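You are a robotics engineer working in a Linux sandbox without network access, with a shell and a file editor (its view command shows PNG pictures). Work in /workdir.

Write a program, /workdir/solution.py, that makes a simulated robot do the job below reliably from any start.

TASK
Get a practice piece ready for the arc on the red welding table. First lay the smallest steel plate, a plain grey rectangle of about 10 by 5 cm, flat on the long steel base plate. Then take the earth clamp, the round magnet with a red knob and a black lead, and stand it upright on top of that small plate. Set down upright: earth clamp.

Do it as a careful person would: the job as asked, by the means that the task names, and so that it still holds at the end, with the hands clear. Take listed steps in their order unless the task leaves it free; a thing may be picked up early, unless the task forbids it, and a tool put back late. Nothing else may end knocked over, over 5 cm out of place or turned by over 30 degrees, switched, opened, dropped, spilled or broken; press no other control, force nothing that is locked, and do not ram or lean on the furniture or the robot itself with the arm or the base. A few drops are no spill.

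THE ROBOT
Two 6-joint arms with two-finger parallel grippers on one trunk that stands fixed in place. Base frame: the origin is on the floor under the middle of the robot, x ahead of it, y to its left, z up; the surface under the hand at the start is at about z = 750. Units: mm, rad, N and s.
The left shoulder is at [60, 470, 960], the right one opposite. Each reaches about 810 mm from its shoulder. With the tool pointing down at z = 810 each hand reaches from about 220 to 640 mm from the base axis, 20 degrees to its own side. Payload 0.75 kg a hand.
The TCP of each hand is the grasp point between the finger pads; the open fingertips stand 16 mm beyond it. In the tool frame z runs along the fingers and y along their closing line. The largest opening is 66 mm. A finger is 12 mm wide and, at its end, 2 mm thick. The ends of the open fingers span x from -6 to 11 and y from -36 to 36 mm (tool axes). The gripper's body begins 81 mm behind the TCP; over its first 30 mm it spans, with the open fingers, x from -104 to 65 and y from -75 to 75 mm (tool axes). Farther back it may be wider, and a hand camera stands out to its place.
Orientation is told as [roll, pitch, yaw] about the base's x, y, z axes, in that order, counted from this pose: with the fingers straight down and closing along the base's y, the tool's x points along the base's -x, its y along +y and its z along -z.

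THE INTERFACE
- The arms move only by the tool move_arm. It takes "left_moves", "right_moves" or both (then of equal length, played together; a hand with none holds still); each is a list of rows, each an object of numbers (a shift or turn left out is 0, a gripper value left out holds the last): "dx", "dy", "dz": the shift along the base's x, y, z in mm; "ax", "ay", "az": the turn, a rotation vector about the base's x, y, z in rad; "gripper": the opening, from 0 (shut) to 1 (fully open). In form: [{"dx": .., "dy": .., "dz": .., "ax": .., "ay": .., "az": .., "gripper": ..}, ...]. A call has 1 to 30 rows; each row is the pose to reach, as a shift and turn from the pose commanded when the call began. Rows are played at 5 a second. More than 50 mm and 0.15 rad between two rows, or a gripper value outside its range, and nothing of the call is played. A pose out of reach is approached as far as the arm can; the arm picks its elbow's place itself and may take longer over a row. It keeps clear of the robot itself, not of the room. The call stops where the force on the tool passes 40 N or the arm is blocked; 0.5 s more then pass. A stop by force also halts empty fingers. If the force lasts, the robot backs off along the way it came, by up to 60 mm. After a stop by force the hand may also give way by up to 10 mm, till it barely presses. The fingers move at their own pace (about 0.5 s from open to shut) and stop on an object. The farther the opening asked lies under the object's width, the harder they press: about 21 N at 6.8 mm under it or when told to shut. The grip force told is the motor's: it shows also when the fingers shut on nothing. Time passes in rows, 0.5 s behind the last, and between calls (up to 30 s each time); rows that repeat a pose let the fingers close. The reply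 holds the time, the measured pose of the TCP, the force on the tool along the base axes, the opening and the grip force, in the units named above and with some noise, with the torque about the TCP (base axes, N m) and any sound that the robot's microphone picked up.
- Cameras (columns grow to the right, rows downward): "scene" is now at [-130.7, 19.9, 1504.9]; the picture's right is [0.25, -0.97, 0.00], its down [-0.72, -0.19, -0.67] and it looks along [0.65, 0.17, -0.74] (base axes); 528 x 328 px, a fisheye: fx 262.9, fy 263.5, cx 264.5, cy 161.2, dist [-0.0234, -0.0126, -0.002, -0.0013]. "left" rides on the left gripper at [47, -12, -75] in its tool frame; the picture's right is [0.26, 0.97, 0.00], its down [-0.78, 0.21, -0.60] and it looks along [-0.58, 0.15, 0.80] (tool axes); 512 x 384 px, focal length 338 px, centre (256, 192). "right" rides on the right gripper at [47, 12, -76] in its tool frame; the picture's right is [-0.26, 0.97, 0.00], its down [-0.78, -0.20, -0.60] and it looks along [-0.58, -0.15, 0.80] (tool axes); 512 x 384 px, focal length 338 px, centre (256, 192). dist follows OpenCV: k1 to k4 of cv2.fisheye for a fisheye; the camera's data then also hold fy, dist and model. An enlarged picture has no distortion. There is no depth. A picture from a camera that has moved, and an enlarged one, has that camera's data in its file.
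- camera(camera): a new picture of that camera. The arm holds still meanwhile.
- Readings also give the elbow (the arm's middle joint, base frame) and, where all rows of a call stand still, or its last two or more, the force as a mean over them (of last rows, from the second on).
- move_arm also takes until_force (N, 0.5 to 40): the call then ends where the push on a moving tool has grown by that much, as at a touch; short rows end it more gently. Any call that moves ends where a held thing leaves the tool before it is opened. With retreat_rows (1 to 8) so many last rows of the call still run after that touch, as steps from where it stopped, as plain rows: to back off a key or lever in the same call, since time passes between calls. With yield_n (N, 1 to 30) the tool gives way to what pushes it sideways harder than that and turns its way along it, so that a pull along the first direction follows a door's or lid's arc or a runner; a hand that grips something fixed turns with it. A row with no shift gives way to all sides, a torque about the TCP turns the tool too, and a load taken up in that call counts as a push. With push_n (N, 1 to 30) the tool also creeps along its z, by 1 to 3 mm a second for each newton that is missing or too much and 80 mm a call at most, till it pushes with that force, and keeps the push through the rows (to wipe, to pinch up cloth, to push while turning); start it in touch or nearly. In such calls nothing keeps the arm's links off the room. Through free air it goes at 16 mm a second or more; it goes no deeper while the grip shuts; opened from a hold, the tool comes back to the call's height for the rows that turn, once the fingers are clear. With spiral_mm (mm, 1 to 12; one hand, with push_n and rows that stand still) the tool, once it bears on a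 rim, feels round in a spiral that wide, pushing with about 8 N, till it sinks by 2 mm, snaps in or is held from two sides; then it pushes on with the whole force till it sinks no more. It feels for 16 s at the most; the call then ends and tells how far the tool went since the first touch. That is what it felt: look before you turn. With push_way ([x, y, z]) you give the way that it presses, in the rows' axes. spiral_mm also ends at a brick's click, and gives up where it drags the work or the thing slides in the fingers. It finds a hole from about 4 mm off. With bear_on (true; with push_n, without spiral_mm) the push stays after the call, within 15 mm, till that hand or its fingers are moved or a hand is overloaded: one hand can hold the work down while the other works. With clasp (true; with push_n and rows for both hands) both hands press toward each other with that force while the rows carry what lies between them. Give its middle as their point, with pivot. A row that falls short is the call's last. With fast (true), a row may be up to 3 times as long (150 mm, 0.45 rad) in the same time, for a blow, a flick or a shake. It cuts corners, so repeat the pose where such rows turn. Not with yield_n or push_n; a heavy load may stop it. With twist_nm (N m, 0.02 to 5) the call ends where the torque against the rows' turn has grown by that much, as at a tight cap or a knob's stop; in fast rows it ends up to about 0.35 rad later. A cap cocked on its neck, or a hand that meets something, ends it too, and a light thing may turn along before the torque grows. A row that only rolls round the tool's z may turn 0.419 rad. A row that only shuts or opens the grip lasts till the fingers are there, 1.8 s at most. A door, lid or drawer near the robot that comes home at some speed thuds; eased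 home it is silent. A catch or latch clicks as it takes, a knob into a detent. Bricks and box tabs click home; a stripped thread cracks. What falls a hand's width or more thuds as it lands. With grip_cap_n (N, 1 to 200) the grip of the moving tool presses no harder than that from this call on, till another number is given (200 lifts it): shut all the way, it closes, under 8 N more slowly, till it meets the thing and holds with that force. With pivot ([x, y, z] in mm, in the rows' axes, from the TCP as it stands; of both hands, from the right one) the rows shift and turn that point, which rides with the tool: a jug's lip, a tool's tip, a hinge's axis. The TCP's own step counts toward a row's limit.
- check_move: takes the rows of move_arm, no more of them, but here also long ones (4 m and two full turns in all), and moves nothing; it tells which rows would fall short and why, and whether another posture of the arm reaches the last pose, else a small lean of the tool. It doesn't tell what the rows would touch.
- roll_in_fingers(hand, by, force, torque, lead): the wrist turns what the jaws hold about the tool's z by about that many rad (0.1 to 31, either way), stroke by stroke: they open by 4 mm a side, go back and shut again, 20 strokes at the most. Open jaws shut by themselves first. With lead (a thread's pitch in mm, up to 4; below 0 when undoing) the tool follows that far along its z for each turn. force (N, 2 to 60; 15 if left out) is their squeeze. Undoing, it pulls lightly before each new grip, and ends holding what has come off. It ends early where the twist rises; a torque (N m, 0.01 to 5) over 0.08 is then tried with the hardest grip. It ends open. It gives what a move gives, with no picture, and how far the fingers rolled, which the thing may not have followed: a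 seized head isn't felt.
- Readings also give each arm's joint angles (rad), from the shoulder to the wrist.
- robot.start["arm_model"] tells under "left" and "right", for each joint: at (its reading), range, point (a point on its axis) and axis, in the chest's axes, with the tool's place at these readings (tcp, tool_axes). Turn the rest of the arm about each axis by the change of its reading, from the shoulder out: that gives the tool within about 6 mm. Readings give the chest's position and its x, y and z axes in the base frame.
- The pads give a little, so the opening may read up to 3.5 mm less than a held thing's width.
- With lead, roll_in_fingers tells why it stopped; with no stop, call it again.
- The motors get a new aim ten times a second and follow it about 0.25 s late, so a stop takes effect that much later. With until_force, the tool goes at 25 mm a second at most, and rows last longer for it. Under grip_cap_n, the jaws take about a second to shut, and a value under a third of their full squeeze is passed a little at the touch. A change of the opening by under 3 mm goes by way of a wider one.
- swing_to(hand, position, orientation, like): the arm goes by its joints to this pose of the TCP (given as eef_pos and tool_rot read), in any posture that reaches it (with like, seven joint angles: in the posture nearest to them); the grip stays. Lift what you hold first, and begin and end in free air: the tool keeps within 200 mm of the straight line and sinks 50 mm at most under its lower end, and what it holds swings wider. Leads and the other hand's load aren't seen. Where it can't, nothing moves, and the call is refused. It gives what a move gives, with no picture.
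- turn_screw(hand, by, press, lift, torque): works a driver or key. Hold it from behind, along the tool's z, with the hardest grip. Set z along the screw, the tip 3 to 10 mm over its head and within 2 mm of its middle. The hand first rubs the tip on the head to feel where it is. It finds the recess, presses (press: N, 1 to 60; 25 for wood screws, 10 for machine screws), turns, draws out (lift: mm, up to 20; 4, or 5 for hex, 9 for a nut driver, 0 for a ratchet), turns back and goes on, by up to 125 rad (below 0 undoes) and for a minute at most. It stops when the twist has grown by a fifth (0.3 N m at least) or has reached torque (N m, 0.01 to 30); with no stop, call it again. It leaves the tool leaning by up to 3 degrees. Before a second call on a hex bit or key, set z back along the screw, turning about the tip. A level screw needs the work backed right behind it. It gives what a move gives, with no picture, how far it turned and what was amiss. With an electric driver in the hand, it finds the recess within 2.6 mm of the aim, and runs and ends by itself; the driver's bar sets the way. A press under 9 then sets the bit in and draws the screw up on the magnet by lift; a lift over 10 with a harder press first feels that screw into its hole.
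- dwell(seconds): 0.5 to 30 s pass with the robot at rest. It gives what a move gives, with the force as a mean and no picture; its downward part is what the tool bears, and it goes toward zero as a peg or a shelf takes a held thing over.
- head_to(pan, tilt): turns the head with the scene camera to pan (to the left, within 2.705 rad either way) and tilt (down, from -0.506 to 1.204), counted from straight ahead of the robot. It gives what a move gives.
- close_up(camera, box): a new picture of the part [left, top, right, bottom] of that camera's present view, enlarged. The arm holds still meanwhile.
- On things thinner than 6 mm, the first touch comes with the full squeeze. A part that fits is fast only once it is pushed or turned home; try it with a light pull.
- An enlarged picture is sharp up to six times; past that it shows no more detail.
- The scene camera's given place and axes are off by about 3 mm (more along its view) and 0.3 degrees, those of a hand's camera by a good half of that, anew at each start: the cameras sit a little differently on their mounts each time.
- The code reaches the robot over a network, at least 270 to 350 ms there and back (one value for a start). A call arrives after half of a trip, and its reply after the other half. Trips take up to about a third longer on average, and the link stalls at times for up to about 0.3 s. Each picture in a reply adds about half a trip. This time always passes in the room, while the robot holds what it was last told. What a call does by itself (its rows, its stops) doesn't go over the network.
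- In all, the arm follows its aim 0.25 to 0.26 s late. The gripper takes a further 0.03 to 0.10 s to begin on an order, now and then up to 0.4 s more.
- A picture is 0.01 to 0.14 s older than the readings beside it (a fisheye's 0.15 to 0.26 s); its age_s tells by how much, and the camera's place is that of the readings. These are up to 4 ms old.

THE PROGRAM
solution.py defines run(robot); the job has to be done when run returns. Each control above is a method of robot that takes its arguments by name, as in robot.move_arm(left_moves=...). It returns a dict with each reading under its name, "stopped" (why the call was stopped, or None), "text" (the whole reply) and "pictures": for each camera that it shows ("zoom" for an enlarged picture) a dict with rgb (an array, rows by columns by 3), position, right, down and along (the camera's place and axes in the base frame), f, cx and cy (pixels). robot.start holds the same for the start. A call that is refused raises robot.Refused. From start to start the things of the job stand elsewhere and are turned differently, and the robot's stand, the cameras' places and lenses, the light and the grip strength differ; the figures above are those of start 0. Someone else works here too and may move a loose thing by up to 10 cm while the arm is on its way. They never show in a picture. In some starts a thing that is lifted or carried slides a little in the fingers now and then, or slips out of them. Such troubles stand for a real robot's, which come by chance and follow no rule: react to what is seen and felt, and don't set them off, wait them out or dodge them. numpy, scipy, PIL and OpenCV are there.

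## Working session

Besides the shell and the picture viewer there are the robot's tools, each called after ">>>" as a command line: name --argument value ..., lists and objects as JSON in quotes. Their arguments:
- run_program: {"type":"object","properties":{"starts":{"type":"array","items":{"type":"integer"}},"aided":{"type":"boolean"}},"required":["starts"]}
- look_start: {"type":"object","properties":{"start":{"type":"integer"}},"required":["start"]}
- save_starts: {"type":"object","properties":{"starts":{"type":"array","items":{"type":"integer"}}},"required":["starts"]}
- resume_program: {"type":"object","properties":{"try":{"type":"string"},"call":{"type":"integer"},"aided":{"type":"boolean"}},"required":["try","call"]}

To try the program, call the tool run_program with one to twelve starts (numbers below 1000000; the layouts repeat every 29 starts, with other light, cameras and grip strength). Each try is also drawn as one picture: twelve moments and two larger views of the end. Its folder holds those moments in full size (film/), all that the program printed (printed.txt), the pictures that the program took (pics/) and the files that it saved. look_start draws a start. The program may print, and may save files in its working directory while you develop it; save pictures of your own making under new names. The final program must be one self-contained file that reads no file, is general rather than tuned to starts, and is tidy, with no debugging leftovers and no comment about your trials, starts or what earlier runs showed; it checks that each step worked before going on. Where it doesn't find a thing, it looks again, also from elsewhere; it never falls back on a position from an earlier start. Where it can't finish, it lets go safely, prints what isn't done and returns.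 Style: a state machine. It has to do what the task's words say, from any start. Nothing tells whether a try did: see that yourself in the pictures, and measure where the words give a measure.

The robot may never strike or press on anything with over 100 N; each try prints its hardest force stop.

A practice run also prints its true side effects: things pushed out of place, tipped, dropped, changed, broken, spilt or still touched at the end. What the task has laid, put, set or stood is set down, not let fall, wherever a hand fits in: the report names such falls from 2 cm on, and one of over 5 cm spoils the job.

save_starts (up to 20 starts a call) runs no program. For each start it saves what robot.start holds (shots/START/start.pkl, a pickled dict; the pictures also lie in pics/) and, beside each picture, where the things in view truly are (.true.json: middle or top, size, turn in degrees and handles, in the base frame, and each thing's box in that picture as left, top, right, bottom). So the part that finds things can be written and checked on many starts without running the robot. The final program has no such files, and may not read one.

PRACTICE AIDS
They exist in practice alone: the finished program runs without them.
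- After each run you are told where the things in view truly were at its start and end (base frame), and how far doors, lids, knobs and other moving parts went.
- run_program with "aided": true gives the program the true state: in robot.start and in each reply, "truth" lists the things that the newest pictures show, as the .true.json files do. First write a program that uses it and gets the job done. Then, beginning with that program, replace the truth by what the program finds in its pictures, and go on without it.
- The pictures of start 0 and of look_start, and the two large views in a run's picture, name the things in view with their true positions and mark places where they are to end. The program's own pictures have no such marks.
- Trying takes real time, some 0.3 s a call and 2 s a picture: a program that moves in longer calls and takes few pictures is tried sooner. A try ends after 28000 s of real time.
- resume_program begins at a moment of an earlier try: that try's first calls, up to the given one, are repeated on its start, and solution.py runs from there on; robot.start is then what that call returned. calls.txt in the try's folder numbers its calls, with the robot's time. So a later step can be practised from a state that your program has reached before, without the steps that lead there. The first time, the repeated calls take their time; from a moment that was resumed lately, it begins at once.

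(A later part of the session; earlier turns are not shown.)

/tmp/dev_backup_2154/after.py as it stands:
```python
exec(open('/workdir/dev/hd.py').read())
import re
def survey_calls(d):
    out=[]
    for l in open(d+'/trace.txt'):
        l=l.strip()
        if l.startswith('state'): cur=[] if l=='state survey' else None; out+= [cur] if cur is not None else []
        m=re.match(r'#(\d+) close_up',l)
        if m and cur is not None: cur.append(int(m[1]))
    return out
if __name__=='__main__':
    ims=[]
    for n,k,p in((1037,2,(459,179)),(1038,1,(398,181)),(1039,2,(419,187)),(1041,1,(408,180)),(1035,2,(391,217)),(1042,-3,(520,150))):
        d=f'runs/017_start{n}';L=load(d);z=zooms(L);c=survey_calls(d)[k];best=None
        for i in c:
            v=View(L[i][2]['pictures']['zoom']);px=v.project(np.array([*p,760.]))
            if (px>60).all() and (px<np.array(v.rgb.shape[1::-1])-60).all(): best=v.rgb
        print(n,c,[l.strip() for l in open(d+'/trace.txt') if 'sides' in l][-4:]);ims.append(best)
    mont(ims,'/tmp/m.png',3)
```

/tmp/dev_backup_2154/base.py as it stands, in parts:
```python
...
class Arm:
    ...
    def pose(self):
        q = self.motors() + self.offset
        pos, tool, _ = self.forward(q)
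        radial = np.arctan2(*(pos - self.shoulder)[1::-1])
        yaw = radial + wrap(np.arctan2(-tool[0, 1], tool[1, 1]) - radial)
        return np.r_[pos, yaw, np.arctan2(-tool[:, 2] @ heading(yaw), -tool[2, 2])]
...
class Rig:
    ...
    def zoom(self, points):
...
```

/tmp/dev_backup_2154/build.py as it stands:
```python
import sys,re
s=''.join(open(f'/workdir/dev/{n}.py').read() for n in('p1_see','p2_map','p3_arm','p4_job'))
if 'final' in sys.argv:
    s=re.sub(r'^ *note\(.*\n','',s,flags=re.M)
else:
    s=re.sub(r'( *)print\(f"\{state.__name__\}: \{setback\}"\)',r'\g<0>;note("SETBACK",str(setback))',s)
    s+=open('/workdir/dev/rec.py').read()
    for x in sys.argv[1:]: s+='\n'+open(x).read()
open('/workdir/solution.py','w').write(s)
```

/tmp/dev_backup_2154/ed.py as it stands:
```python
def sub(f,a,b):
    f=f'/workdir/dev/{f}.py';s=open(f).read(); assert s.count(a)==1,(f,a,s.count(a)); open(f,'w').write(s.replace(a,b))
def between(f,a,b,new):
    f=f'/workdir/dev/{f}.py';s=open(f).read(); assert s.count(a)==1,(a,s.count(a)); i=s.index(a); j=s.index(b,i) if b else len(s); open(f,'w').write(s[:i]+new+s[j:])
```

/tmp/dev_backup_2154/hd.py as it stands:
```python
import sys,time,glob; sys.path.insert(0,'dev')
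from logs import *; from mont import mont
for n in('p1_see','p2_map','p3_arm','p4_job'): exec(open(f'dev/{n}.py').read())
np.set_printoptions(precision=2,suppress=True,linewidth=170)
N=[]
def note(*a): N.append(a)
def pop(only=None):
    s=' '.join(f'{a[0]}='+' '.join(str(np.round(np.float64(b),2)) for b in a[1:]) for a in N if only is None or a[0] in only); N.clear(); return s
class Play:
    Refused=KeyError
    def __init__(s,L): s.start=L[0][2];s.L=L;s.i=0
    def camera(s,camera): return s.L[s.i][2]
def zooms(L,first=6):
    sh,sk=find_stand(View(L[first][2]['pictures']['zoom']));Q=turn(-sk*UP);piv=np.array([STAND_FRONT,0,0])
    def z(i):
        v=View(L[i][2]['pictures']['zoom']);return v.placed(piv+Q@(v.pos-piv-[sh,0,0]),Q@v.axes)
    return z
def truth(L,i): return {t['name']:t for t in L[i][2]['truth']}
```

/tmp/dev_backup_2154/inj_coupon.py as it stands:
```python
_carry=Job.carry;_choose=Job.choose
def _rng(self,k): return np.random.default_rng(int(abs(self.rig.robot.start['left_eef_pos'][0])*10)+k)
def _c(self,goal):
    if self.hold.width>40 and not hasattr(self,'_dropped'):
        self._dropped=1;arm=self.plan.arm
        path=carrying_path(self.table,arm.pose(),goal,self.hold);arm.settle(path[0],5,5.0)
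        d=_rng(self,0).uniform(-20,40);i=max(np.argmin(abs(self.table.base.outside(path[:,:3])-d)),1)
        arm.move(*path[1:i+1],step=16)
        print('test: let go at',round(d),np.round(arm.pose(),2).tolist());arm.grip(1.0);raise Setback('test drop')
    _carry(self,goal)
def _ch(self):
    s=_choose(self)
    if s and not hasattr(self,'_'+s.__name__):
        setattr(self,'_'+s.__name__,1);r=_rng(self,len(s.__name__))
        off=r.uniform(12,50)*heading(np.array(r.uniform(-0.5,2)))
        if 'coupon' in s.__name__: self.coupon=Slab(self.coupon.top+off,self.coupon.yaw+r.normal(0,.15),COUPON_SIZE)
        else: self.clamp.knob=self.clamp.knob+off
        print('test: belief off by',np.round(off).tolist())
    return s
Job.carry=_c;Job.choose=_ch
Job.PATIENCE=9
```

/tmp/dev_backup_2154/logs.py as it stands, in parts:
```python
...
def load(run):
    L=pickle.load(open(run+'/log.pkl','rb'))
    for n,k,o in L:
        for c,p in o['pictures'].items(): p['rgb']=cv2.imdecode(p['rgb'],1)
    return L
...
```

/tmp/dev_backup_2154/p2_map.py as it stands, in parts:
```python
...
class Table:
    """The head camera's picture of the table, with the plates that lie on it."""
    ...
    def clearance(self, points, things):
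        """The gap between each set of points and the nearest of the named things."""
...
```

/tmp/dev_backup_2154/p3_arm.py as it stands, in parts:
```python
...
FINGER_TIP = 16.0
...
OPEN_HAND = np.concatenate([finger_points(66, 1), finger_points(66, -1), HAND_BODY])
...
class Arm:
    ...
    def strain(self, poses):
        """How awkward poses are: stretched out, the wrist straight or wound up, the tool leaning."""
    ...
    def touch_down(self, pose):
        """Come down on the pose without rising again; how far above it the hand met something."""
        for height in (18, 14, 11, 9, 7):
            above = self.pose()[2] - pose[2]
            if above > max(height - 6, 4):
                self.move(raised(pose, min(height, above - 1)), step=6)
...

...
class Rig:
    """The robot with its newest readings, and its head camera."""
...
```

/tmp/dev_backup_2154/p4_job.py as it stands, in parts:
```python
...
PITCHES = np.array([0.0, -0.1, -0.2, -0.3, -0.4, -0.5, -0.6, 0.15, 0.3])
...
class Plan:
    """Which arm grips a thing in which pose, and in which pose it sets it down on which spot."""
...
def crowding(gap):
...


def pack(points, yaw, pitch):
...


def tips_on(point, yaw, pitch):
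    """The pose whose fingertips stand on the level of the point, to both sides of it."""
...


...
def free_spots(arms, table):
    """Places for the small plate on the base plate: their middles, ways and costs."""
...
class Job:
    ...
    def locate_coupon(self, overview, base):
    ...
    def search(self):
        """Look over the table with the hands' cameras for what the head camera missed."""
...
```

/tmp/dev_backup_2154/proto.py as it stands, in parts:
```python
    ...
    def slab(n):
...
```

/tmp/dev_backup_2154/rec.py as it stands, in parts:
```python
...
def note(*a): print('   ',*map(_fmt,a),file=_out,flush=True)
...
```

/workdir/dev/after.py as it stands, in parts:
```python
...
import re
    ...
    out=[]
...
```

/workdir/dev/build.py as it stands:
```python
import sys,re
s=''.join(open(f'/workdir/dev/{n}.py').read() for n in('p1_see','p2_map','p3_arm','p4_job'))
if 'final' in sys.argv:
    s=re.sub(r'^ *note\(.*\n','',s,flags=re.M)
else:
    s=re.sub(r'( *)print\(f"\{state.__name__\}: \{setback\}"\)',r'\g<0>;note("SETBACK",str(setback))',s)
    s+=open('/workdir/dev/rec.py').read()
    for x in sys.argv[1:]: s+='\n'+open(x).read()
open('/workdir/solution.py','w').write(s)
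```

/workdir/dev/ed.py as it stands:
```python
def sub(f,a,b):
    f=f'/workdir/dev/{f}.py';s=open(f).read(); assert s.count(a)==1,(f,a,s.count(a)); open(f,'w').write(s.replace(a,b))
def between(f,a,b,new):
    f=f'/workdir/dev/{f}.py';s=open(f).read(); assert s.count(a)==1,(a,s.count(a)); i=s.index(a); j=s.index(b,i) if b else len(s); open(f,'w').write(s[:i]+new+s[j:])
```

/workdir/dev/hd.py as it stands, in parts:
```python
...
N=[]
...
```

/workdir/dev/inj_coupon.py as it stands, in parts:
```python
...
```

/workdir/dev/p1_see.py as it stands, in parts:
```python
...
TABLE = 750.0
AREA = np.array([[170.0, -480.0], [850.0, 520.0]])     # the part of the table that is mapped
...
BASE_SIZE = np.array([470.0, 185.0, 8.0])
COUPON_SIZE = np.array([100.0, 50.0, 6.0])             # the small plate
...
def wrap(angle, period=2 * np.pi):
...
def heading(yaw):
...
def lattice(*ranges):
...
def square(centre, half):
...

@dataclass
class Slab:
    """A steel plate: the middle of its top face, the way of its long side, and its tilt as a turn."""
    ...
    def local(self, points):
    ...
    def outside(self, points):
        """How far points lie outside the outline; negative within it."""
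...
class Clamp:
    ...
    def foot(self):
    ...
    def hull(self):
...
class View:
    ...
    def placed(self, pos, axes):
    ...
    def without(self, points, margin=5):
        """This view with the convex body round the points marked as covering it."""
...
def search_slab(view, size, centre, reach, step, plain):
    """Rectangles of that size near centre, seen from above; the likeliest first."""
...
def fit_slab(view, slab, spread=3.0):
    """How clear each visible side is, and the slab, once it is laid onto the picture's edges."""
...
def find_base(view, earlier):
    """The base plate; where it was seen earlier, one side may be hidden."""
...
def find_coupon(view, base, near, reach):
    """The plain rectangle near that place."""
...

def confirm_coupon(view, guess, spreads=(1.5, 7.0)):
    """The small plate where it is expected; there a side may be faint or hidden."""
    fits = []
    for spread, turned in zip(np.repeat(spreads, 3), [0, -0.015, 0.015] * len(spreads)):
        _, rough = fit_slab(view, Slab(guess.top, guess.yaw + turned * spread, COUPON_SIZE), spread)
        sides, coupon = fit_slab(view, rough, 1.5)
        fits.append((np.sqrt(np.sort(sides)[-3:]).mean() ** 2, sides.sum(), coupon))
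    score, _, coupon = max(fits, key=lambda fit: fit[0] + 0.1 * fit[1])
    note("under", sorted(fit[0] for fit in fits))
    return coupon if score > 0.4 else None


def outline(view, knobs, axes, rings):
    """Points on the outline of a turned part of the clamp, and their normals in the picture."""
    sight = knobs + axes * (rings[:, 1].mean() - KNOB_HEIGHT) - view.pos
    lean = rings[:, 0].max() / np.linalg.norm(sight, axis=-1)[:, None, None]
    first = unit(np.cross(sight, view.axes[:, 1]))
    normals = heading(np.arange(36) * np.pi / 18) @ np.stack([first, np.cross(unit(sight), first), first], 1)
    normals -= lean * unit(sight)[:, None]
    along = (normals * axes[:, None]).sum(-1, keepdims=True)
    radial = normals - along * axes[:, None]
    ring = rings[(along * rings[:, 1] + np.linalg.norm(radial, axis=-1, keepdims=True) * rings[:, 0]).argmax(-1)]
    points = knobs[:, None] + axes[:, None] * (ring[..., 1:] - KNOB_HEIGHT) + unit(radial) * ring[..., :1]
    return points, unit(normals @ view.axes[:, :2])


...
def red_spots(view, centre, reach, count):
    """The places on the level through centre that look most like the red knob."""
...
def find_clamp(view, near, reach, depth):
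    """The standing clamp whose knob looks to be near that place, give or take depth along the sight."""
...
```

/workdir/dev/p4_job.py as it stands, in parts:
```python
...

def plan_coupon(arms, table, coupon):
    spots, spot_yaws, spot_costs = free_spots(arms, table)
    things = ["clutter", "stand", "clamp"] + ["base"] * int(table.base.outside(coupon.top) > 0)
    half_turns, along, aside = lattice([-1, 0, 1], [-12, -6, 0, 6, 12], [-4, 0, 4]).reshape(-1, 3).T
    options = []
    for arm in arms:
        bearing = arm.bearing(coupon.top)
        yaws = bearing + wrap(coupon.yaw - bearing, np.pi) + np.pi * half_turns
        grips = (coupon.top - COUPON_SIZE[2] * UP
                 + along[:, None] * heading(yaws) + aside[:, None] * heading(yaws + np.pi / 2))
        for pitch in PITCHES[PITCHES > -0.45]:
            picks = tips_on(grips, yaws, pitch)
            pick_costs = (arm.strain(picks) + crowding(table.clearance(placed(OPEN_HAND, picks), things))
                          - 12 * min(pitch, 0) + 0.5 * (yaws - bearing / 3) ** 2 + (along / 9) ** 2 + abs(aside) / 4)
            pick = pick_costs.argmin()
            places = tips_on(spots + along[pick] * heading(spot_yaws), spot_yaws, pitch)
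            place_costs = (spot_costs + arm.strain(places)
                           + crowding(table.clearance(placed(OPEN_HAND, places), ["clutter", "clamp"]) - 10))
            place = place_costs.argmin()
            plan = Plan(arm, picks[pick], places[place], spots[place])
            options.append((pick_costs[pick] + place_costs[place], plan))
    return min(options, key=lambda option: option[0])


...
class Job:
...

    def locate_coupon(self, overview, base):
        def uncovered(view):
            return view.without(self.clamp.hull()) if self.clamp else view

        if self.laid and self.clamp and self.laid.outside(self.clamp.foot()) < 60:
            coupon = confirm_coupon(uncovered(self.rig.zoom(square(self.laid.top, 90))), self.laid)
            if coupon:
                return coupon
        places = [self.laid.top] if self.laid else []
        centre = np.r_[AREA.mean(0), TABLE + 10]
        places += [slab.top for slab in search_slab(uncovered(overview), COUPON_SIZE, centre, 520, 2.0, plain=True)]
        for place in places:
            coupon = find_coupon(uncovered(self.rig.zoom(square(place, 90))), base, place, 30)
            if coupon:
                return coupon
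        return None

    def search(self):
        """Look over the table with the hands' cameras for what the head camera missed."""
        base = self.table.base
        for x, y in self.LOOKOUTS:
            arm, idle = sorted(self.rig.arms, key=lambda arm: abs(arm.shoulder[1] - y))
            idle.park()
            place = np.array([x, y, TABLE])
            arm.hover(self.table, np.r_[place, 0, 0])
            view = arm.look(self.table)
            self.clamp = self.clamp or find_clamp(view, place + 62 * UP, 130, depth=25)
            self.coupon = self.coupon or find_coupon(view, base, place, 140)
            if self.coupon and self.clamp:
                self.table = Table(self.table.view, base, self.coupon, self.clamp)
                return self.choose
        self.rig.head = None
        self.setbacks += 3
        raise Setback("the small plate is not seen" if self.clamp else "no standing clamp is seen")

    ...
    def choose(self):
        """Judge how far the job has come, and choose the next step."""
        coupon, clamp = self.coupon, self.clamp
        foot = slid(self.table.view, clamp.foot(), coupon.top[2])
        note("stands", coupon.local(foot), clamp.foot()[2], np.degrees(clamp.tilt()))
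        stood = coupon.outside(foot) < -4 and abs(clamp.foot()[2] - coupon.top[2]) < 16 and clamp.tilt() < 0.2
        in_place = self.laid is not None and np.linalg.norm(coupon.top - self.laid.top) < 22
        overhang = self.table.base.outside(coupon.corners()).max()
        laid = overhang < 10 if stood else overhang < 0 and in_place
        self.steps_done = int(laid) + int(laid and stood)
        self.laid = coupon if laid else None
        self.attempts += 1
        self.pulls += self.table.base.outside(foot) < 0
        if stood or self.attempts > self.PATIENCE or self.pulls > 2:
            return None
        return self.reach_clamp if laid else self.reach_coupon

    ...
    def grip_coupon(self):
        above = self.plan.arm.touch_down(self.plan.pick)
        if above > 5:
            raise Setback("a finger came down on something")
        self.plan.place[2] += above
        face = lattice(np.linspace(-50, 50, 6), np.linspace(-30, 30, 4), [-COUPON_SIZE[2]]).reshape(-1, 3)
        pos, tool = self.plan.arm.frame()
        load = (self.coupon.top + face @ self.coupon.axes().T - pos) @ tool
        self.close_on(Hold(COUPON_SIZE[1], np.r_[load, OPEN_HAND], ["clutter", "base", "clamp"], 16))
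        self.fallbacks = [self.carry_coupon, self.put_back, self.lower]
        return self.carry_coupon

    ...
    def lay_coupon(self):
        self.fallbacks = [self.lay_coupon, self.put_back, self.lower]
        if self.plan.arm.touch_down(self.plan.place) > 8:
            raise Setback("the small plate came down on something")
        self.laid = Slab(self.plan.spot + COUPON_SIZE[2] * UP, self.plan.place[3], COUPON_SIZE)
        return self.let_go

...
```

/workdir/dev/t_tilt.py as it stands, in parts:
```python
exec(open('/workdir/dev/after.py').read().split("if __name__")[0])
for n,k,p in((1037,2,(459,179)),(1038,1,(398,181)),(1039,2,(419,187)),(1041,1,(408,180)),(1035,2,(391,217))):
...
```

View /tmp/m.png

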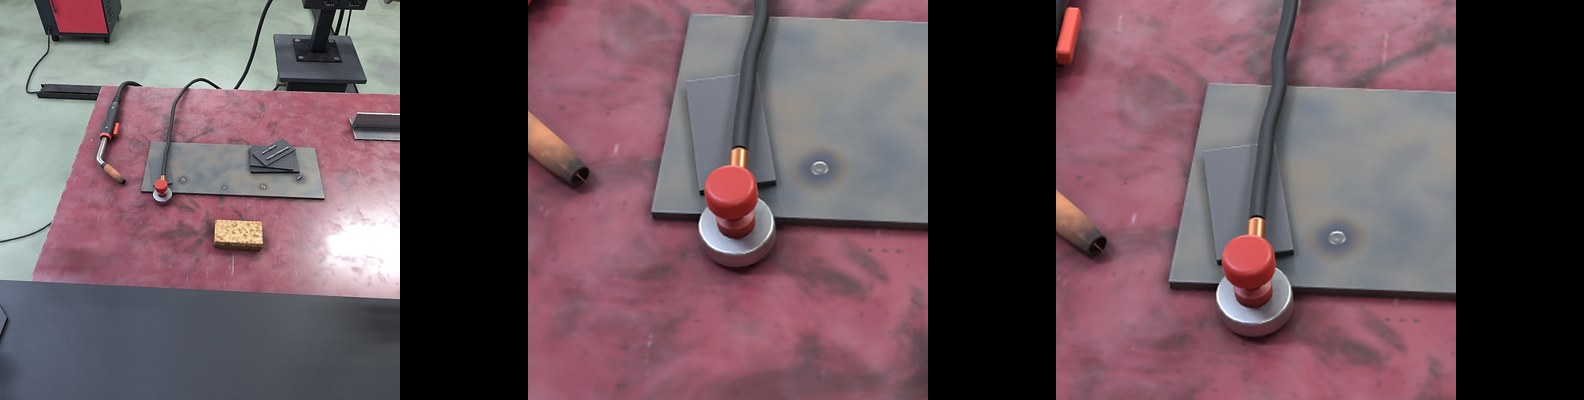

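```bash
cd /workdir; cat > dev/t_1042.py <<'E'
exec(open('/workdir/dev/after.py').read().split("if __name__")[0])
d='runs/017_start1042';L=load(d);z=zooms(L);C=survey_calls(d);print(C)
base=find_base(z(C[0][1]),None)
cl=find_clamp(z(115),np.array([457,136,805.]),25,25);print(cl)
v=z(116).without(cl.hull())
g=Slab(np.array([539.39,136.61,764.]),0.0,COUPON_SIZE)
for t in (-0.36,-0.24,-0.12,0,0.12,0.24,0.36):
    _,r=fit_slab(v,replace(g,yaw=t),7.0);s,c=fit_slab(v,r,1.5);print(t,c.top,round(np.degrees(c.yaw),1),s,round(np.sqrt(np.sort(s)[-3:]).mean()**2,2))
for pl in (False,True):
  for q in search_slab(v,COUPON_SIZE,g.top,30,2.0,plain=pl):
    s,c=fit_slab(v,q,3);print('search',pl,c.top,round(np.degrees(c.yaw),1),s,round(np.sqrt(np.sort(s)[-3:]).mean()**2,2))
E
python3 dev/t_1042.py; grep -h "coupon under clamp" runs/01[06]_*/trace.txt | tr -s ' ' | tr '\n' ';'; cat dev/t_under.py
```

```text
[[6, 7, 8, 9], [18, 19, 20], [46, 47, 48], [89, 90, 91], [114, 115, 116], [127, 128, 129, 130, 131], [155, 156, 157, 158, 159, 160]]
Clamp(knob=array([457.97, 134.5 , 801.02]), axis=array([-0.08, -0.01,  1.  ]))
-0.36 [520.86 116.96 764.  ] -4.4 [0.01 0.5  0.06] 0.12
-0.24 [542.24 165.4  764.  ] 0.0 [0.21 0.75 0.04 0.65] 0.5
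-0.12 [542.53 150.05 764.  ] 14.7 [0.32 0.51 0.55] 0.45
0 [542.97 149.34 764.  ] 13.1 [0.31 0.64 0.47] 0.46
0.12 [542.81 149.24 764.  ] 13.3 [0.31 0.64 0.45] 0.46
0.24 [542.85 149.28 764.  ] 13.3 [0.31 0.64 0.45] 0.46
0.36 [542.72 149.22 764.  ] 13.3 [0.31 0.64 0.45] 0.46
search False [543.13 149.37 764.  ] 13.0 [0.31 0.64 0.48] 0.46
 coupon under clamp [ 0.26 -0.23 0. ]; coupon under clamp [ 0.54 -1.12 0. ]; coupon under clamp [0.19 0.43 0. ]; coupon under clamp [0.1 0.42 0. ]; coupon under clamp [0.16 0.09 0. ]; coupon under clamp [ 0.02 -0.01 0. ]; coupon under clamp [0.15 0.08 0. ]; coupon under clamp [-0.03 0.06 0. ]; coupon under clamp [-0.15 0.38 0. ]; coupon under clamp [ 0.31 -0.15 0. ]; coupon under clamp [-0.03 0.23 0. ]; coupon under clamp [ 0.21 -0.03 0. ]; coupon under clamp [0.02 0.06 0. ]; coupon under clamp [-0.05 0.34 0. ]; coupon under clamp [-0.11 0.04 0. ]; coupon under clamp [-0.04 -0.09 0. ]; coupon under clamp [-0.19 0.16 0. ]; coupon under clamp [0.27 0.13 0. ]; coupon under clamp [0.03 0.27 0. ]; coupon under clamp [0. 0.28 0. ]; coupon under clamp [0.3 0.39 0. ]; coupon under clamp [0.17 0.78 0. ]; coupon under clamp [ 0.28 -0.03 0. ]; coupon under clamp [0.07 0.36 0. ]; coupon under clamp [ 0.37 -0.22 0. ]; coupon under clamp [0.04 0.11 0. ];exec(open('/workdir/dev/hd.py').read())
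import re
for d in sorted(glob.glob('runs/012*')+glob.glob('runs/009*')):
    T=[l.strip() for l in open(d+'/trace.txt')];L=load(d);z=zooms(L);prev=None
    F=[]
    for i,l in enumerate(T):
        m=re.match(r'#(\d+) close_up',l)
        if m: last=int(m[1])
        if l.startswith('under') and T[i-1].startswith('sides'): zi=last
        if l.startswith('state survey'): zi=None
        if l.startswith('found'):
            g=[np.array(a.split(),float) for a in re.findall(r'\[(.*?)\]',l)];y=re.findall(r'\] ([-\d.]+)\)',l)
            cl=Clamp(g[-2],unit(g[-1]))
            if zi and prev:
                N.clear();c=confirm_coupon(z(zi).without(cl.hull()),prev)
                print(d[5:],c and (np.round(c.top-prev.top,1)[:2],round(np.degrees(c.yaw-prev.yaw))),pop(['under']));break
            if len(y)>1 and g[1][2]>760: prev=Slab(g[1],np.radians(float(y[1])),COUPON_SIZE)
```

```bash
cd /workdir; cat > /tmp/e.py <<'E'
exec(open('/workdir/dev/ed.py').read())
between('p1_see','def confirm_coupon','def outline','''def confirm_coupon(view, guess):
    """The small plate where it is expected; there a side may be faint or hidden."""
    fits = []
    for spread, turned in ((1.5, 0), (1.5, -0.025), (1.5, 0.025), (7, 0), (7, -0.15), (7, 0.15)):
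        _, rough = fit_slab(view, replace(guess, yaw=guess.yaw + turned), spread)
        sides, coupon = fit_slab(view, rough, 1.5)
        score = np.sqrt(np.sort(sides)[-3:]).mean() ** 2
        fits.append((score + 0.1 * sides.sum() - np.linalg.norm(coupon.top - guess.top) / 120, score, coupon))
    _, score, coupon = max(fits, key=lambda fit: fit[0])
    note("under", sorted(fit[1] for fit in fits))
    return coupon if score > 0.4 else None


''')
between('p4_job','def plan_coupon','@dataclass\nclass Hold','''def bite(coupon, poses):
    """How far down both of the small plate's sides the fingertips reach in each pose."""
    tips = placed(lattice([0], [-25, 25], [FINGER_TIP]).reshape(-1, 3), poses)
    return -coupon.local(tips)[..., 2].max(-1)


def plan_coupon(arms, table, coupon):
    spots, spot_yaws, spot_costs = free_spots(arms, table)
    half_turns, along, aside = lattice([-1, 0, 1], np.arange(-24, 25, 6), [-4, 0, 4]).reshape(-1, 3).T
    options = []
    for arm in arms:
        bearing = arm.bearing(coupon.top)
        yaws = bearing + wrap(coupon.yaw - bearing, np.pi) + np.pi * half_turns
        grips = (np.r_[coupon.top[:2], TABLE]
                 + along[:, None] * heading(yaws) + aside[:, None] * heading(yaws + np.pi / 2))
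        swept = placed(lattice([-8, 8], [-36, -25, 25, 36], [0]).reshape(-1, 3), pack(grips, yaws, 0.0))
        rim = table.base.outside(swept).min(-1)
        grips[:, 2] += BASE_SIZE[2] * (rim < 0)
        for pitch in PITCHES[PITCHES > -0.45]:
            picks = tips_on(grips, yaws, pitch)
            gap = table.clearance(placed(OPEN_HAND, picks), ["clutter", "stand", "clamp"])
            pick_costs = (arm.strain(picks) + crowding(np.minimum(gap, abs(rim)))
                          + 10 * np.maximum(3.5 - bite(coupon, picks), 0) ** 2
                          - 12 * min(pitch, 0) + 0.5 * (yaws - bearing / 3) ** 2 + (along / 9) ** 2 + abs(aside) / 4)
            pick = pick_costs.argmin()
            places = tips_on(spots + along[pick] * heading(spot_yaws), spot_yaws, pitch)
            place_costs = (spot_costs + arm.strain(places)
                           + crowding(table.clearance(placed(OPEN_HAND, places), ["clutter", "clamp"]) - 10))
            place = place_costs.argmin()
            plan = Plan(arm, picks[pick], places[place], spots[place])
            options.append((pick_costs[pick] + place_costs[place], plan))
    return min(options, key=lambda option: option[0])


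''')
E
python3 /tmp/e.py; python3 dev/t_under.py; grep -h "plan" runs/01[06]_*/trace.txt | tr -s ' ' | awk 'NR%2==1' | cut -c1-120
```

```text
009_start102 (array([ 3.9, 12.6]), 13) under=[0.6 0.6 0.6 0.6 0.6 0.6]
009_start213 (array([ 1. , -0.7]), 0) under=[0.71 0.71 0.71 0.71 0.71 0.71]
009_start22 (array([-0.1,  0.2]), 0) under=[0.7 0.7 0.7 0.7 0.7 0.7]
009_start23 (array([-0.2,  0.3]), 0) under=[0.71 0.71 0.71 0.71 0.71 0.71]
009_start24 (array([ 1.6, -1. ]), 0) under=[0.71 0.71 0.71 0.71 0.71 0.71]
009_start25 (array([-0. ,  0.1]), 0) under=[0.72 0.72 0.72 0.72 0.72 0.72]
009_start26 (array([ 0.4, -0.4]), 0) under=[0.7 0.7 0.7 0.7 0.7 0.7]
009_start27 (array([ 2.1, -3.6]), 0) under=[0.72 0.72 0.72 0.72 0.72 0.72]
009_start28 (array([ 0.5, -0.1]), 0) under=[0.71 0.71 0.71 0.71 0.71 0.71]
009_start324 (array([0.5, 0.1]), 0) under=[0.77 0.77 0.77 0.77 0.77 0.77]
009_start435 (array([ 0.7, -0.2]), 0) under=[0.7 0.7 0.7 0.7 0.7 0.7]
009_start546 (array([ 1.6, -0.7]), 0) under=[0.7 0.7 0.7 0.7 0.7 0.7]
012_start1017 (array([ 0. , -0.2]), 0) under=[0.55 0.55 0.55 0.55 0.55 0.56]
012_start1018 (array([-0., -1.]), 0) under=[0.52 0.52 0.52 0.52 0.52 0.52]
012_start1019 (array([-0.1, -0.6]), 0) under=[0.45 0.51 0.51 0.51 0.51 0.51]
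012_start1020 (array([-1. ,  0.1]), 1) under=[0.66 0.66 0.66 0.66 0.66 0.67]
012_start1021 (array([-0.5, -2.2]), 1) under=[0.53 0.53 0.53 0.53 0.53 0.53]
012_start1022 (array([-0.9, -0. ]), 0) under=[0.46 0.46 0.46 0.46 0.46 0.46]
 plan 13.14 left [365.45 164.97 766.67 -1.82 -0.1 ] [554.5 189.6 774.67 0. -0.1 ]
 plan 36.33 right [295.75 107.86 767.66 1.33 -0.4 ] [546.72 -60.3 775.66 0. -0.4 ]
 plan 8.09 left [248.49 261.37 766. 0.76 0. ] [521.57 185.93 774. -0. 0. ]
 plan 6.13 left [251.91 315.16 766. -1.29 0. ] [455.08 130.16 774. 0. 0. ]
 plan 9.09 left [363.73 162.02 766. -0.09 0. ] [514.95 243.39 774. 0. 0. ]
 plan 9.08 left [363.71 162.01 766. -0.09 0. ] [514.93 243.37 774. 0. 0. ]
 plan 9.08 left [363.7 162.02 766. -0.09 0. ] [514.93 243.29 774. 0. 0. ]
 plan 9.09 left [363.71 162.02 766. -0.09 0. ] [515.01 243.32 774. 0. 0. ]
 plan 0. left [299.78 63.37 820.81 -0. 0. ] [487.44 245.43 811. 0.38 0. ]
 plan 6. left [363.71 248.98 766. -1.54 0. ] [505.83 234.82 774. 0. 0. ]
 plan 6.85 left [285.49 175.7 766. 0.57 0. ] [458.3 88.26 774. -0. 0. ]
 plan 13.38 left [334.04 169.25 766.67 1.26 -0.1 ] [552.99 184.64 774.67 0. -0.1 ]
 plan 6.16 left [293.84 157.59 766. -1.67 0. ] [510.94 189.86 774. 0. 0. ]
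 plan 5.4 left [287.18 200.22 766. -1.25 0. ] [504.34 185.73 774. 0. 0. ]
 plan 6. left [337.07 185.19 766. -1.59 0. ] [506.11 237.57 774. 0. 0. ]
 plan 16.05 left [364.89 158.08 766.67 -1.82 -0.1 ] [553.17 182.54 774.67 0. -0.1 ]
 plan 9.39 left [297.28 174.87 766. 0.14 0. ] [486.9 135.53 774. 0. 0. ]
 plan 10.17 left [360.08 90.3 766. 1.01 0. ] [486.34 134.65 774. 0. 0. ]
 plan 8.59 left [296.75 172. 766. -0.1 0. ] [487.09 141.62 774. 0. 0. ]
 plan 7.74 left [248.77 280.62 766. 1.04 0. ] [440.78 87.11 774. 0. 0. ]
 plan 9.28 left [307.31 223.57 766. -1.69 0. ] [486.05 147.13 774. 0. 0. ]
 plan 5.54 left [269.89 209.84 766. -1.27 0. ] [486.07 135.99 774. 0. 0. ]
 plan 7.03 left [270.65 234.94 766. -0.23 0. ] [433.86 132.74 774. 0. 0. ]
 plan 12.96 left [366.89 166.3 766. -1.81 0. ] [540.22 190.45 774. -0. 0. ]
 plan 1.79 left [461. 181.45 806.41 -0.2 -0.1 ] [546.79 199.18 811. -0.07 -0.1 ]
 plan 8.1 right [ 348.75 -140.66 824.62 0.2 -0.5 ] [542.82 -59.33 811. 0.58 -0.5 ]
 plan 0. left [299.83 12.43 821.86 -0. 0. ] [486.38 184.61 811. 0.38 0. ]
 plan 4.96 left [293.64 248.96 766. -0.96 0. ] [434.31 133.85 774. -0. 0. ]
 plan 9.12 left [349.57 158.88 766. -0.09 0. ] [485.21 236.86 774. -0. 0. ]
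```

```bash
cd /workdir; awk '/state lift_clamp|state grip_clamp/{f=1} f' runs/009_start102/trace.txt | grep -v "^ *sides\|reg \|spot" | cut -c1-200 | sed -n 1,60p; grep found runs/009_start102/trace.txt; grep found runs/010_start102/trace.txt;  grep "coupon under" runs/010_start102/trace.txt
```

```text
    state grip_clamp
#63 t=105.3 l n=3 [346.94 3.7 826.74 -0.4 -0.1 ] F [-1.0, 1.3, 2.7] w 65.6  
#64 t=107.1 l n=4 [347.13 4.49 825.44 -0.4 -0.1 ] F [-3.6, 4.8, 4.3] w 29.2  
    state carry_clamp
    path [28. 28. 28. 28. 28. 28. 28. 28. 16. 16. 16. 16. 16. 16. 16. 16. 16. 16. 16.]
#65 t=108.8 l n=4 [347.67 6.31 830.14 -0.4 -0.08] F [-4.1, 7.1, -8.6] w 29.2  
#66 t=110.2 l n=3 [347.97 6.64 830.41 -0.4 -0.09] F [12.5, -19.7, -8.5] w 29.2  
#67 t=111.6 l n=3 [347.96 5.76 838.25 -0.39 -0.1 ] F [16.4, -25.3, -6.6] w 29.2  
#68 t=113.8 l n=7 [397.01 68.02 842.36 -0.28 -0.09] F [14.5, -20.7, -7.8] w 29.6  
#69 t=116.5 l n=9 [459.26 140.47 829.29 -0.15 -0.11] F [16.3, -16.9, -8.4] w 29.6  
#70 t=118.7 l n=7 [516.08 207.42 838.27 -0.02 -0.12] F [-18.7, 10.5, -1.8] w 29.6  
#71 camera left 
    clamp parts [0.41 0.82 0.43 0.62]
    clamp parts [0.41 0.82 0.43 0.62]
    clamp parts [0.41 0.81 0.54 0.6 ]
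    held 0.54 [ 1.64 -0.92 -1.34] [-0.2 -0.02 -0.98] [510.26 206.74 792.59]
#72 t=122.6 l n=5 [538.94 200.26 827.62 -0.02 -0.19] F [-17.8, 11.5, 0.8] w 29.6  
    state aim_clamp
#73 camera left 
    clamp parts [0.43 0.84 0.34 0.62]
    clamp parts [0.43 0.84 0.35 0.62]
    clamp parts [0.43 0.84 0.34 0.62]
    held 0.51 [ 1.74 -1.99 -1.37] [-0.19 -0.05 -0.98] [537.02 200.71 781.71]
#74 close_up scene 
    under [0.49 0.49 0.49]
    coupon under clamp [ 3.83 11.6 0. ]
    state stand_clamp
#75 t=126.9 l n=4 [552.19 200.22 825.43 -0.02 -0.2 ] F [-22.6, 11.9, -1.6] w 29.6  
#76 t=128.2 l n=2 [552.17 203.6 823.73 -0.02 -0.19] F [-6.5, 4.0, 1.2] w 29.6  
#77 t=129.4 l n=2 [552.31 203.61 822.22 -0.02 -0.19] F [4.0, -2.7, 4.5] w 29.6  
#78 t=130.6 l n=2 [551.83 203.61 819.1 -0.02 -0.19] F [3.8, -1.4, 3.7] w 29.6  
#79 t=131.8 l n=2 [552.01 202.72 815.38 -0.02 -0.19] F [5.2, -3.2, 3.9] w 29.6  
#80 t=133.1 l n=2 [551.93 202.52 813.97 -0.02 -0.19] F [2.2, -1.6, 3.1] w 29.6  
#81 t=134.5 l n=2 [551.75 202.62 812.65 -0.02 -0.19] F [-4.8, 1.1, 6.3] w 29.6  
#82 t=135.7 l n=2 [552.87 201.96 812.54 -0.02 -0.2 ] F [-1.7, -0.7, 9.2] w 29.6  
#83 t=136.9 l n=2 [553.61 201.59 812.12 -0.02 -0.2 ] F [-3.4, 1.0, 10.5] w 29.6  
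#84 t=138.1 l n=2 [553.6 201.6 812.01 -0.02 -0.2 ] F [0.2, -0.9, 1.0] w 29.6  
    touch 2.2 2.
    state let_go
#85 t=140.3 l n=4 [553.91 201.31 811.91 -0.02 -0.2 ] F [11.4, -6.1, 1.0] w 65.4  
#86 t=142.9 l n=9 [533.49 204.91 909.68 -0.01 -0.18] F [-0.2, 2.3, -8.8] w 65.4  
    state survey
#87 t=146.2 l n=12 [ 333.07 463.78 1018.96 -0.  -0.03] F [14.8, -1.9, 3.1] w 65.4  
#88 close_up scene 
#89 close_up scene 
    clamp parts [0.71 0.81 0.67 0.74]
#90 close_up scene 
    under [0.16 0.16 0.17 0.18 0.6 0.6 0.64 0.64]
    found slab([565.15 2.88 758. ] 90.1) slab([550.27 204.43 764. ] 13.4) clamp([556.85 200.59 804.55] [0.06 0.02 1. ])
    state choose
    stands [-3.44 -6.04 0. ] 757.64 3.54
    state reach_coupon
    plan 23.85 left [545.13 199.1 775.66 0.23 -0.4 ] [538.8 82.84 775.66 0. -0.4 ]
#91 t=151.8 l n=11 [509.07 219.82 923.69 0.24 0.01] F [-17.3, 10.7, -2.0] w 65.4  
#92 t=153.6 l n=5 [509.61 192.47 870.69 0.23 -0.38] F [17.7, -13.7, -3.7] w 65.4  
#93 t=155.1 l n=3 [511.32 190.68 879.74 0.23 -0.41] F [15.2, -12.2, -4.4] w 65.4  
#94 camera left 
    under [0.29 0.3 0.4 ]
    SETBACK the small plate is no longer where it was
    state recover
    found slab([565.1 2.54 758. ] 90.1) slab([364.51 156.64 756. ] 76.0) clamp([349.92 3.56 822.22] [ 0.03 -0. 1. ])
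    found slab([565.13 2.54 758. ] 90.1) slab([546.31 191.95 764. ] 0.2) clamp([349.95 3.56 822.17] [ 0.03 -0. 1. ])
    found slab([565.15 2.88 758. ] 90.1) slab([550.27 204.43 764. ] 13.4) clamp([556.85 200.59 804.55] [0.06 0.02 1. ])
    found slab([565.18 2.85 758. ] 90.1) slab([550.27 204.43 764. ] 13.4) clamp([556.84 200.58 804.56] [0.06 0.02 1. ])
    found slab([565.16 2.89 758. ] 90.1) slab([550.27 204.43 764. ] 13.4) clamp([556.98 200.6 804.45] [0.06 0.02 1. ])
    found slab([565.17 2.9 758. ] 90.1) slab([550.26 204.42 764. ] 13.4) clamp([556.88 200.58 804.57] [0.06 0.02 1. ])
    found slab([565.17 2.8 758. ] 90.1) slab([550.27 204.43 764. ] 13.4) clamp([556.96 200.61 804.47] [0.06 0.02 1. ])
    found slab([565.17 2.8 758. ] 90.1) slab([550.27 204.43 764. ] 13.4) clamp([557.04 200.64 804.38] [0.06 0.02 1. ])
    found slab([565.16 2.83 758. ] 90.1) slab([550.26 204.43 764. ] 13.4) clamp([556.85 200.59 804.57] [0.06 0.02 1. ])
    found slab([565.17 2.86 758. ] 90.1) slab([550.24 204.42 764. ] 13.4) clamp([557.1 200.65 804.3 ] [0.06 0.02 1. ])
    found slab([565.16 3.08 758. ] 90.1) slab([550.27 204.43 764. ] 13.4) clamp([556.93 200.6 804.51] [0.06 0.02 1. ])
    found slab([565.16 2.81 758. ] 90.1) slab([550.26 204.43 764. ] 13.4) clamp([556.73 200.55 804.7 ] [0.06 0.02 1. ])
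    found slab([565.17 2.82 758. ] 90.1) slab([550.25 204.43 764. ] 13.4) clamp([557.11 200.66 804.3 ] [0.06 0.02 1. ])
    found slab([565.16 2.85 758. ] 90.1) slab([550.27 204.43 764. ] 13.4) clamp([556.93 200.58 804.5 ] [0.06 0.02 1. ])
    found slab([565.17 2.83 758. ] 90.1) slab([550.26 204.43 764. ] 13.4) clamp([557.09 200.64 804.29] [0.06 0.02 1. ])
    found slab([564.99 2.56 758. ] 90.1) slab([364.5 156.53 756. ] 76.0) clamp([349.54 3.51 821.89] [ 0.01 -0. 1. ])
    found slab([564.94 2.59 758. ] 90.1) slab([553.01 183.22 764. ] -0.7) clamp([350.26 3.47 821.15] [ 0.02 -0. 1. ])
    found slab([565.08 2.53 758. ] 90.1) slab([553.47 183.26 764. ] -0.3) clamp([558.59 183.8 806.8 ] [0.05 0.01 1. ])
    coupon under clamp [-0.05 0.34 0. ]
```

```bash
cd /workdir; cat > /tmp/e.py <<'E'
exec(open('/workdir/dev/ed.py').read())
between('p4_job','    def locate_coupon','    def search(self)','''    def locate_coupon(self, overview, base):
        def uncovered(view):
            return view.without(self.clamp.hull()) if self.clamp else view

        def close_view(place):
            return uncovered(self.rig.zoom(square(place, 90)))

        known = self.laid or self.coupon
        if known and self.clamp and known.outside(self.clamp.foot()) < 60:
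            coupon = confirm_coupon(close_view(known.top), known)
            if coupon:
                return coupon
        places = [known.top] if known else []
        centre = np.r_[AREA.mean(0), TABLE + 10]
        places += [slab.top for slab in search_slab(uncovered(overview), COUPON_SIZE, centre, 520, 2.0, plain=True)]
        for place in places:
            coupon = find_coupon(close_view(place), base, place, 30)
            if coupon:
                return coupon
        return self.laid and confirm_coupon(close_view(self.laid.top), self.laid)

''')
sub('p4_job','np.linalg.norm(coupon.top - self.laid.top) < 22','np.linalg.norm(coupon.top - self.laid.top) < 35')
sub('p4_job','''        if above > 5:
''','''        if above > max(bite(self.coupon, self.plan.pick) - 1, 5):
''')
sub('p4_job','self.plan.arm.touch_down(self.plan.place) > 8','self.plan.arm.touch_down(self.plan.place) > 11')
E
python3 /tmp/e.py
cat > dev/t_plan.py <<'E'
exec(open('/workdir/dev/after.py').read().split("if __name__")[0])
for n,k,p in((1037,2,(459,179)),(1038,1,(398,181)),(1039,2,(419,187)),(1041,1,(408,180)),(1035,2,(391,217))):
    d=f'runs/017_start{n}';L=load(d);z=zooms(L);C=survey_calls(d)
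    base=find_base(z(C[0][1]),None);c=C[k]
    cl=None
    for sp in red_spots(z(c[0]),np.r_[AREA.mean(0),TABLE+62],520,1): cl=find_clamp(z(c[1]),sp,25,25)
    cp=find_coupon(z(c[2]),base,np.array([*p,760.]),30)
    rig=Rig(Play(L));T=Table(z(c[0]),base,cp,cl)
    t=time.time();cost,pl=plan_coupon(rig.arms,T,cp)
    print(n,'edge',round(base.top[0]-92.5),cp.top,round(cp.yaw,2),round(cost,1),pl.arm.side,pl.pick,pl.place,'bite',bite(cp,pl.pick).round(1),round(time.time()-t,2))
E
python3 dev/t_plan.py; ls dev
```

```text
1037 edge 476 [459.9  176.07 762.22] 0.46 12.9 left [465.27 178.74 774.     0.46   0.  ] [544.5  185.07 774.     0.     0.  ] bite 3.6 0.1
1038 edge 426 [398.94 181.38 761.36] 2.45 8.9 left [387.14 185.94 766.    -0.69   0.  ] [476.01 189.27 774.     0.     0.  ] bite 8.6 0.1
1039 edge 422 [417.81 183.54 763.  ] 2.8 7.7 left [417.81 183.54 774.    -0.34   0.  ] [484.51 185.46 774.     0.     0.  ] bite 3.9 0.1
1041 edge 426 [408.93 184.94 762.04] -0.07 6.3 left [402.94 185.33 766.    -0.07   0.  ] [482.05 192.65 774.     0.     0.  ] bite 11.1 0.09
1035 edge 426 [394.53 218.7  760.54] 1.93 14.2 left [384.42 234.12 766.    -1.21   0.  ] [470.24 240.59 774.    -0.     0.  ] bite 6.8 0.1
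a.png
after.py
b.png
base.py
build.py
e1.py
e2.py
e3.py
e4.py
e5.py
e6.py
ed.py
hd.py
heldset.py
heldtest.py
heldtest2.py
inj_coupon.py
inj_drop.py
inj_drop2.py
logs.py
m0.png
m1.png
m2.png
m3.png
mont.py
p1_see.py
p2_map.py
p3_arm.py
p4_job.py
pics.py
proto.py
proto2.py
rec.py
reg0.py
sum.sh
t1.py
t10.py
t2.py
t3.py
t4.py
t5.py
t6.py
t7.py
t8.py
t9.py
t_1042.py
t_plan.py
t_tilt.py
t_under.py
tab.py
v1.py
v2.py
v3.py
```

```bash
cd /workdir; cat > /tmp/e.py <<'E'
exec(open('/workdir/dev/ed.py').read())
sub('p4_job','''    tips = placed(lattice([0], [-25, 25], [FINGER_TIP]).reshape(-1, 3), poses)
    return -coupon.local(tips)[..., 2].max(-1)
''','''    tips = placed(lattice([-7.5, 7.5], [-25, 25], [FINGER_TIP]).reshape(-1, 3), poses)
    heights = coupon.local(tips)[..., 2]
    return -np.minimum(heights[..., :2], heights[..., 2:]).max(-1)
''')
sub('p4_job','10 * np.maximum(3.5 - bite(coupon, picks), 0) ** 2','4 * np.maximum(6 - bite(coupon, picks), 0) ** 2')
E
python3 /tmp/e.py; python3 dev/t_plan.py; python3 dev/build.py dev/inj_coupon.py
```

```text
1037 edge 476 [459.9  176.07 762.22] 0.46 14.2 left [443.79 168.04 766.     0.46   0.  ] [520.5  185.04 774.     0.     0.  ] bite 9.9 0.11
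1038 edge 426 [398.94 181.38 761.36] 2.45 8.9 left [387.14 185.94 766.    -0.69   0.  ] [476.01 189.27 774.     0.     0.  ] bite 9.1 0.09
1039 edge 422 [417.81 183.54 763.  ] 2.8 9.1 left [423.47 181.54 774.    -0.34   0.  ] [490.51 185.47 774.     0.     0.  ] bite 5.5 0.09
1041 edge 426 [408.93 184.94 762.04] -0.07 6.3 left [402.94 185.33 766.    -0.07   0.  ] [482.05 192.65 774.     0.     0.  ] bite 11.9 0.11
1035 edge 426 [394.53 218.7  760.54] 1.93 14.2 left [384.42 234.12 766.    -1.21   0.  ] [470.24 240.59 774.    -0.     0.  ] bite 7.1 0.09
```

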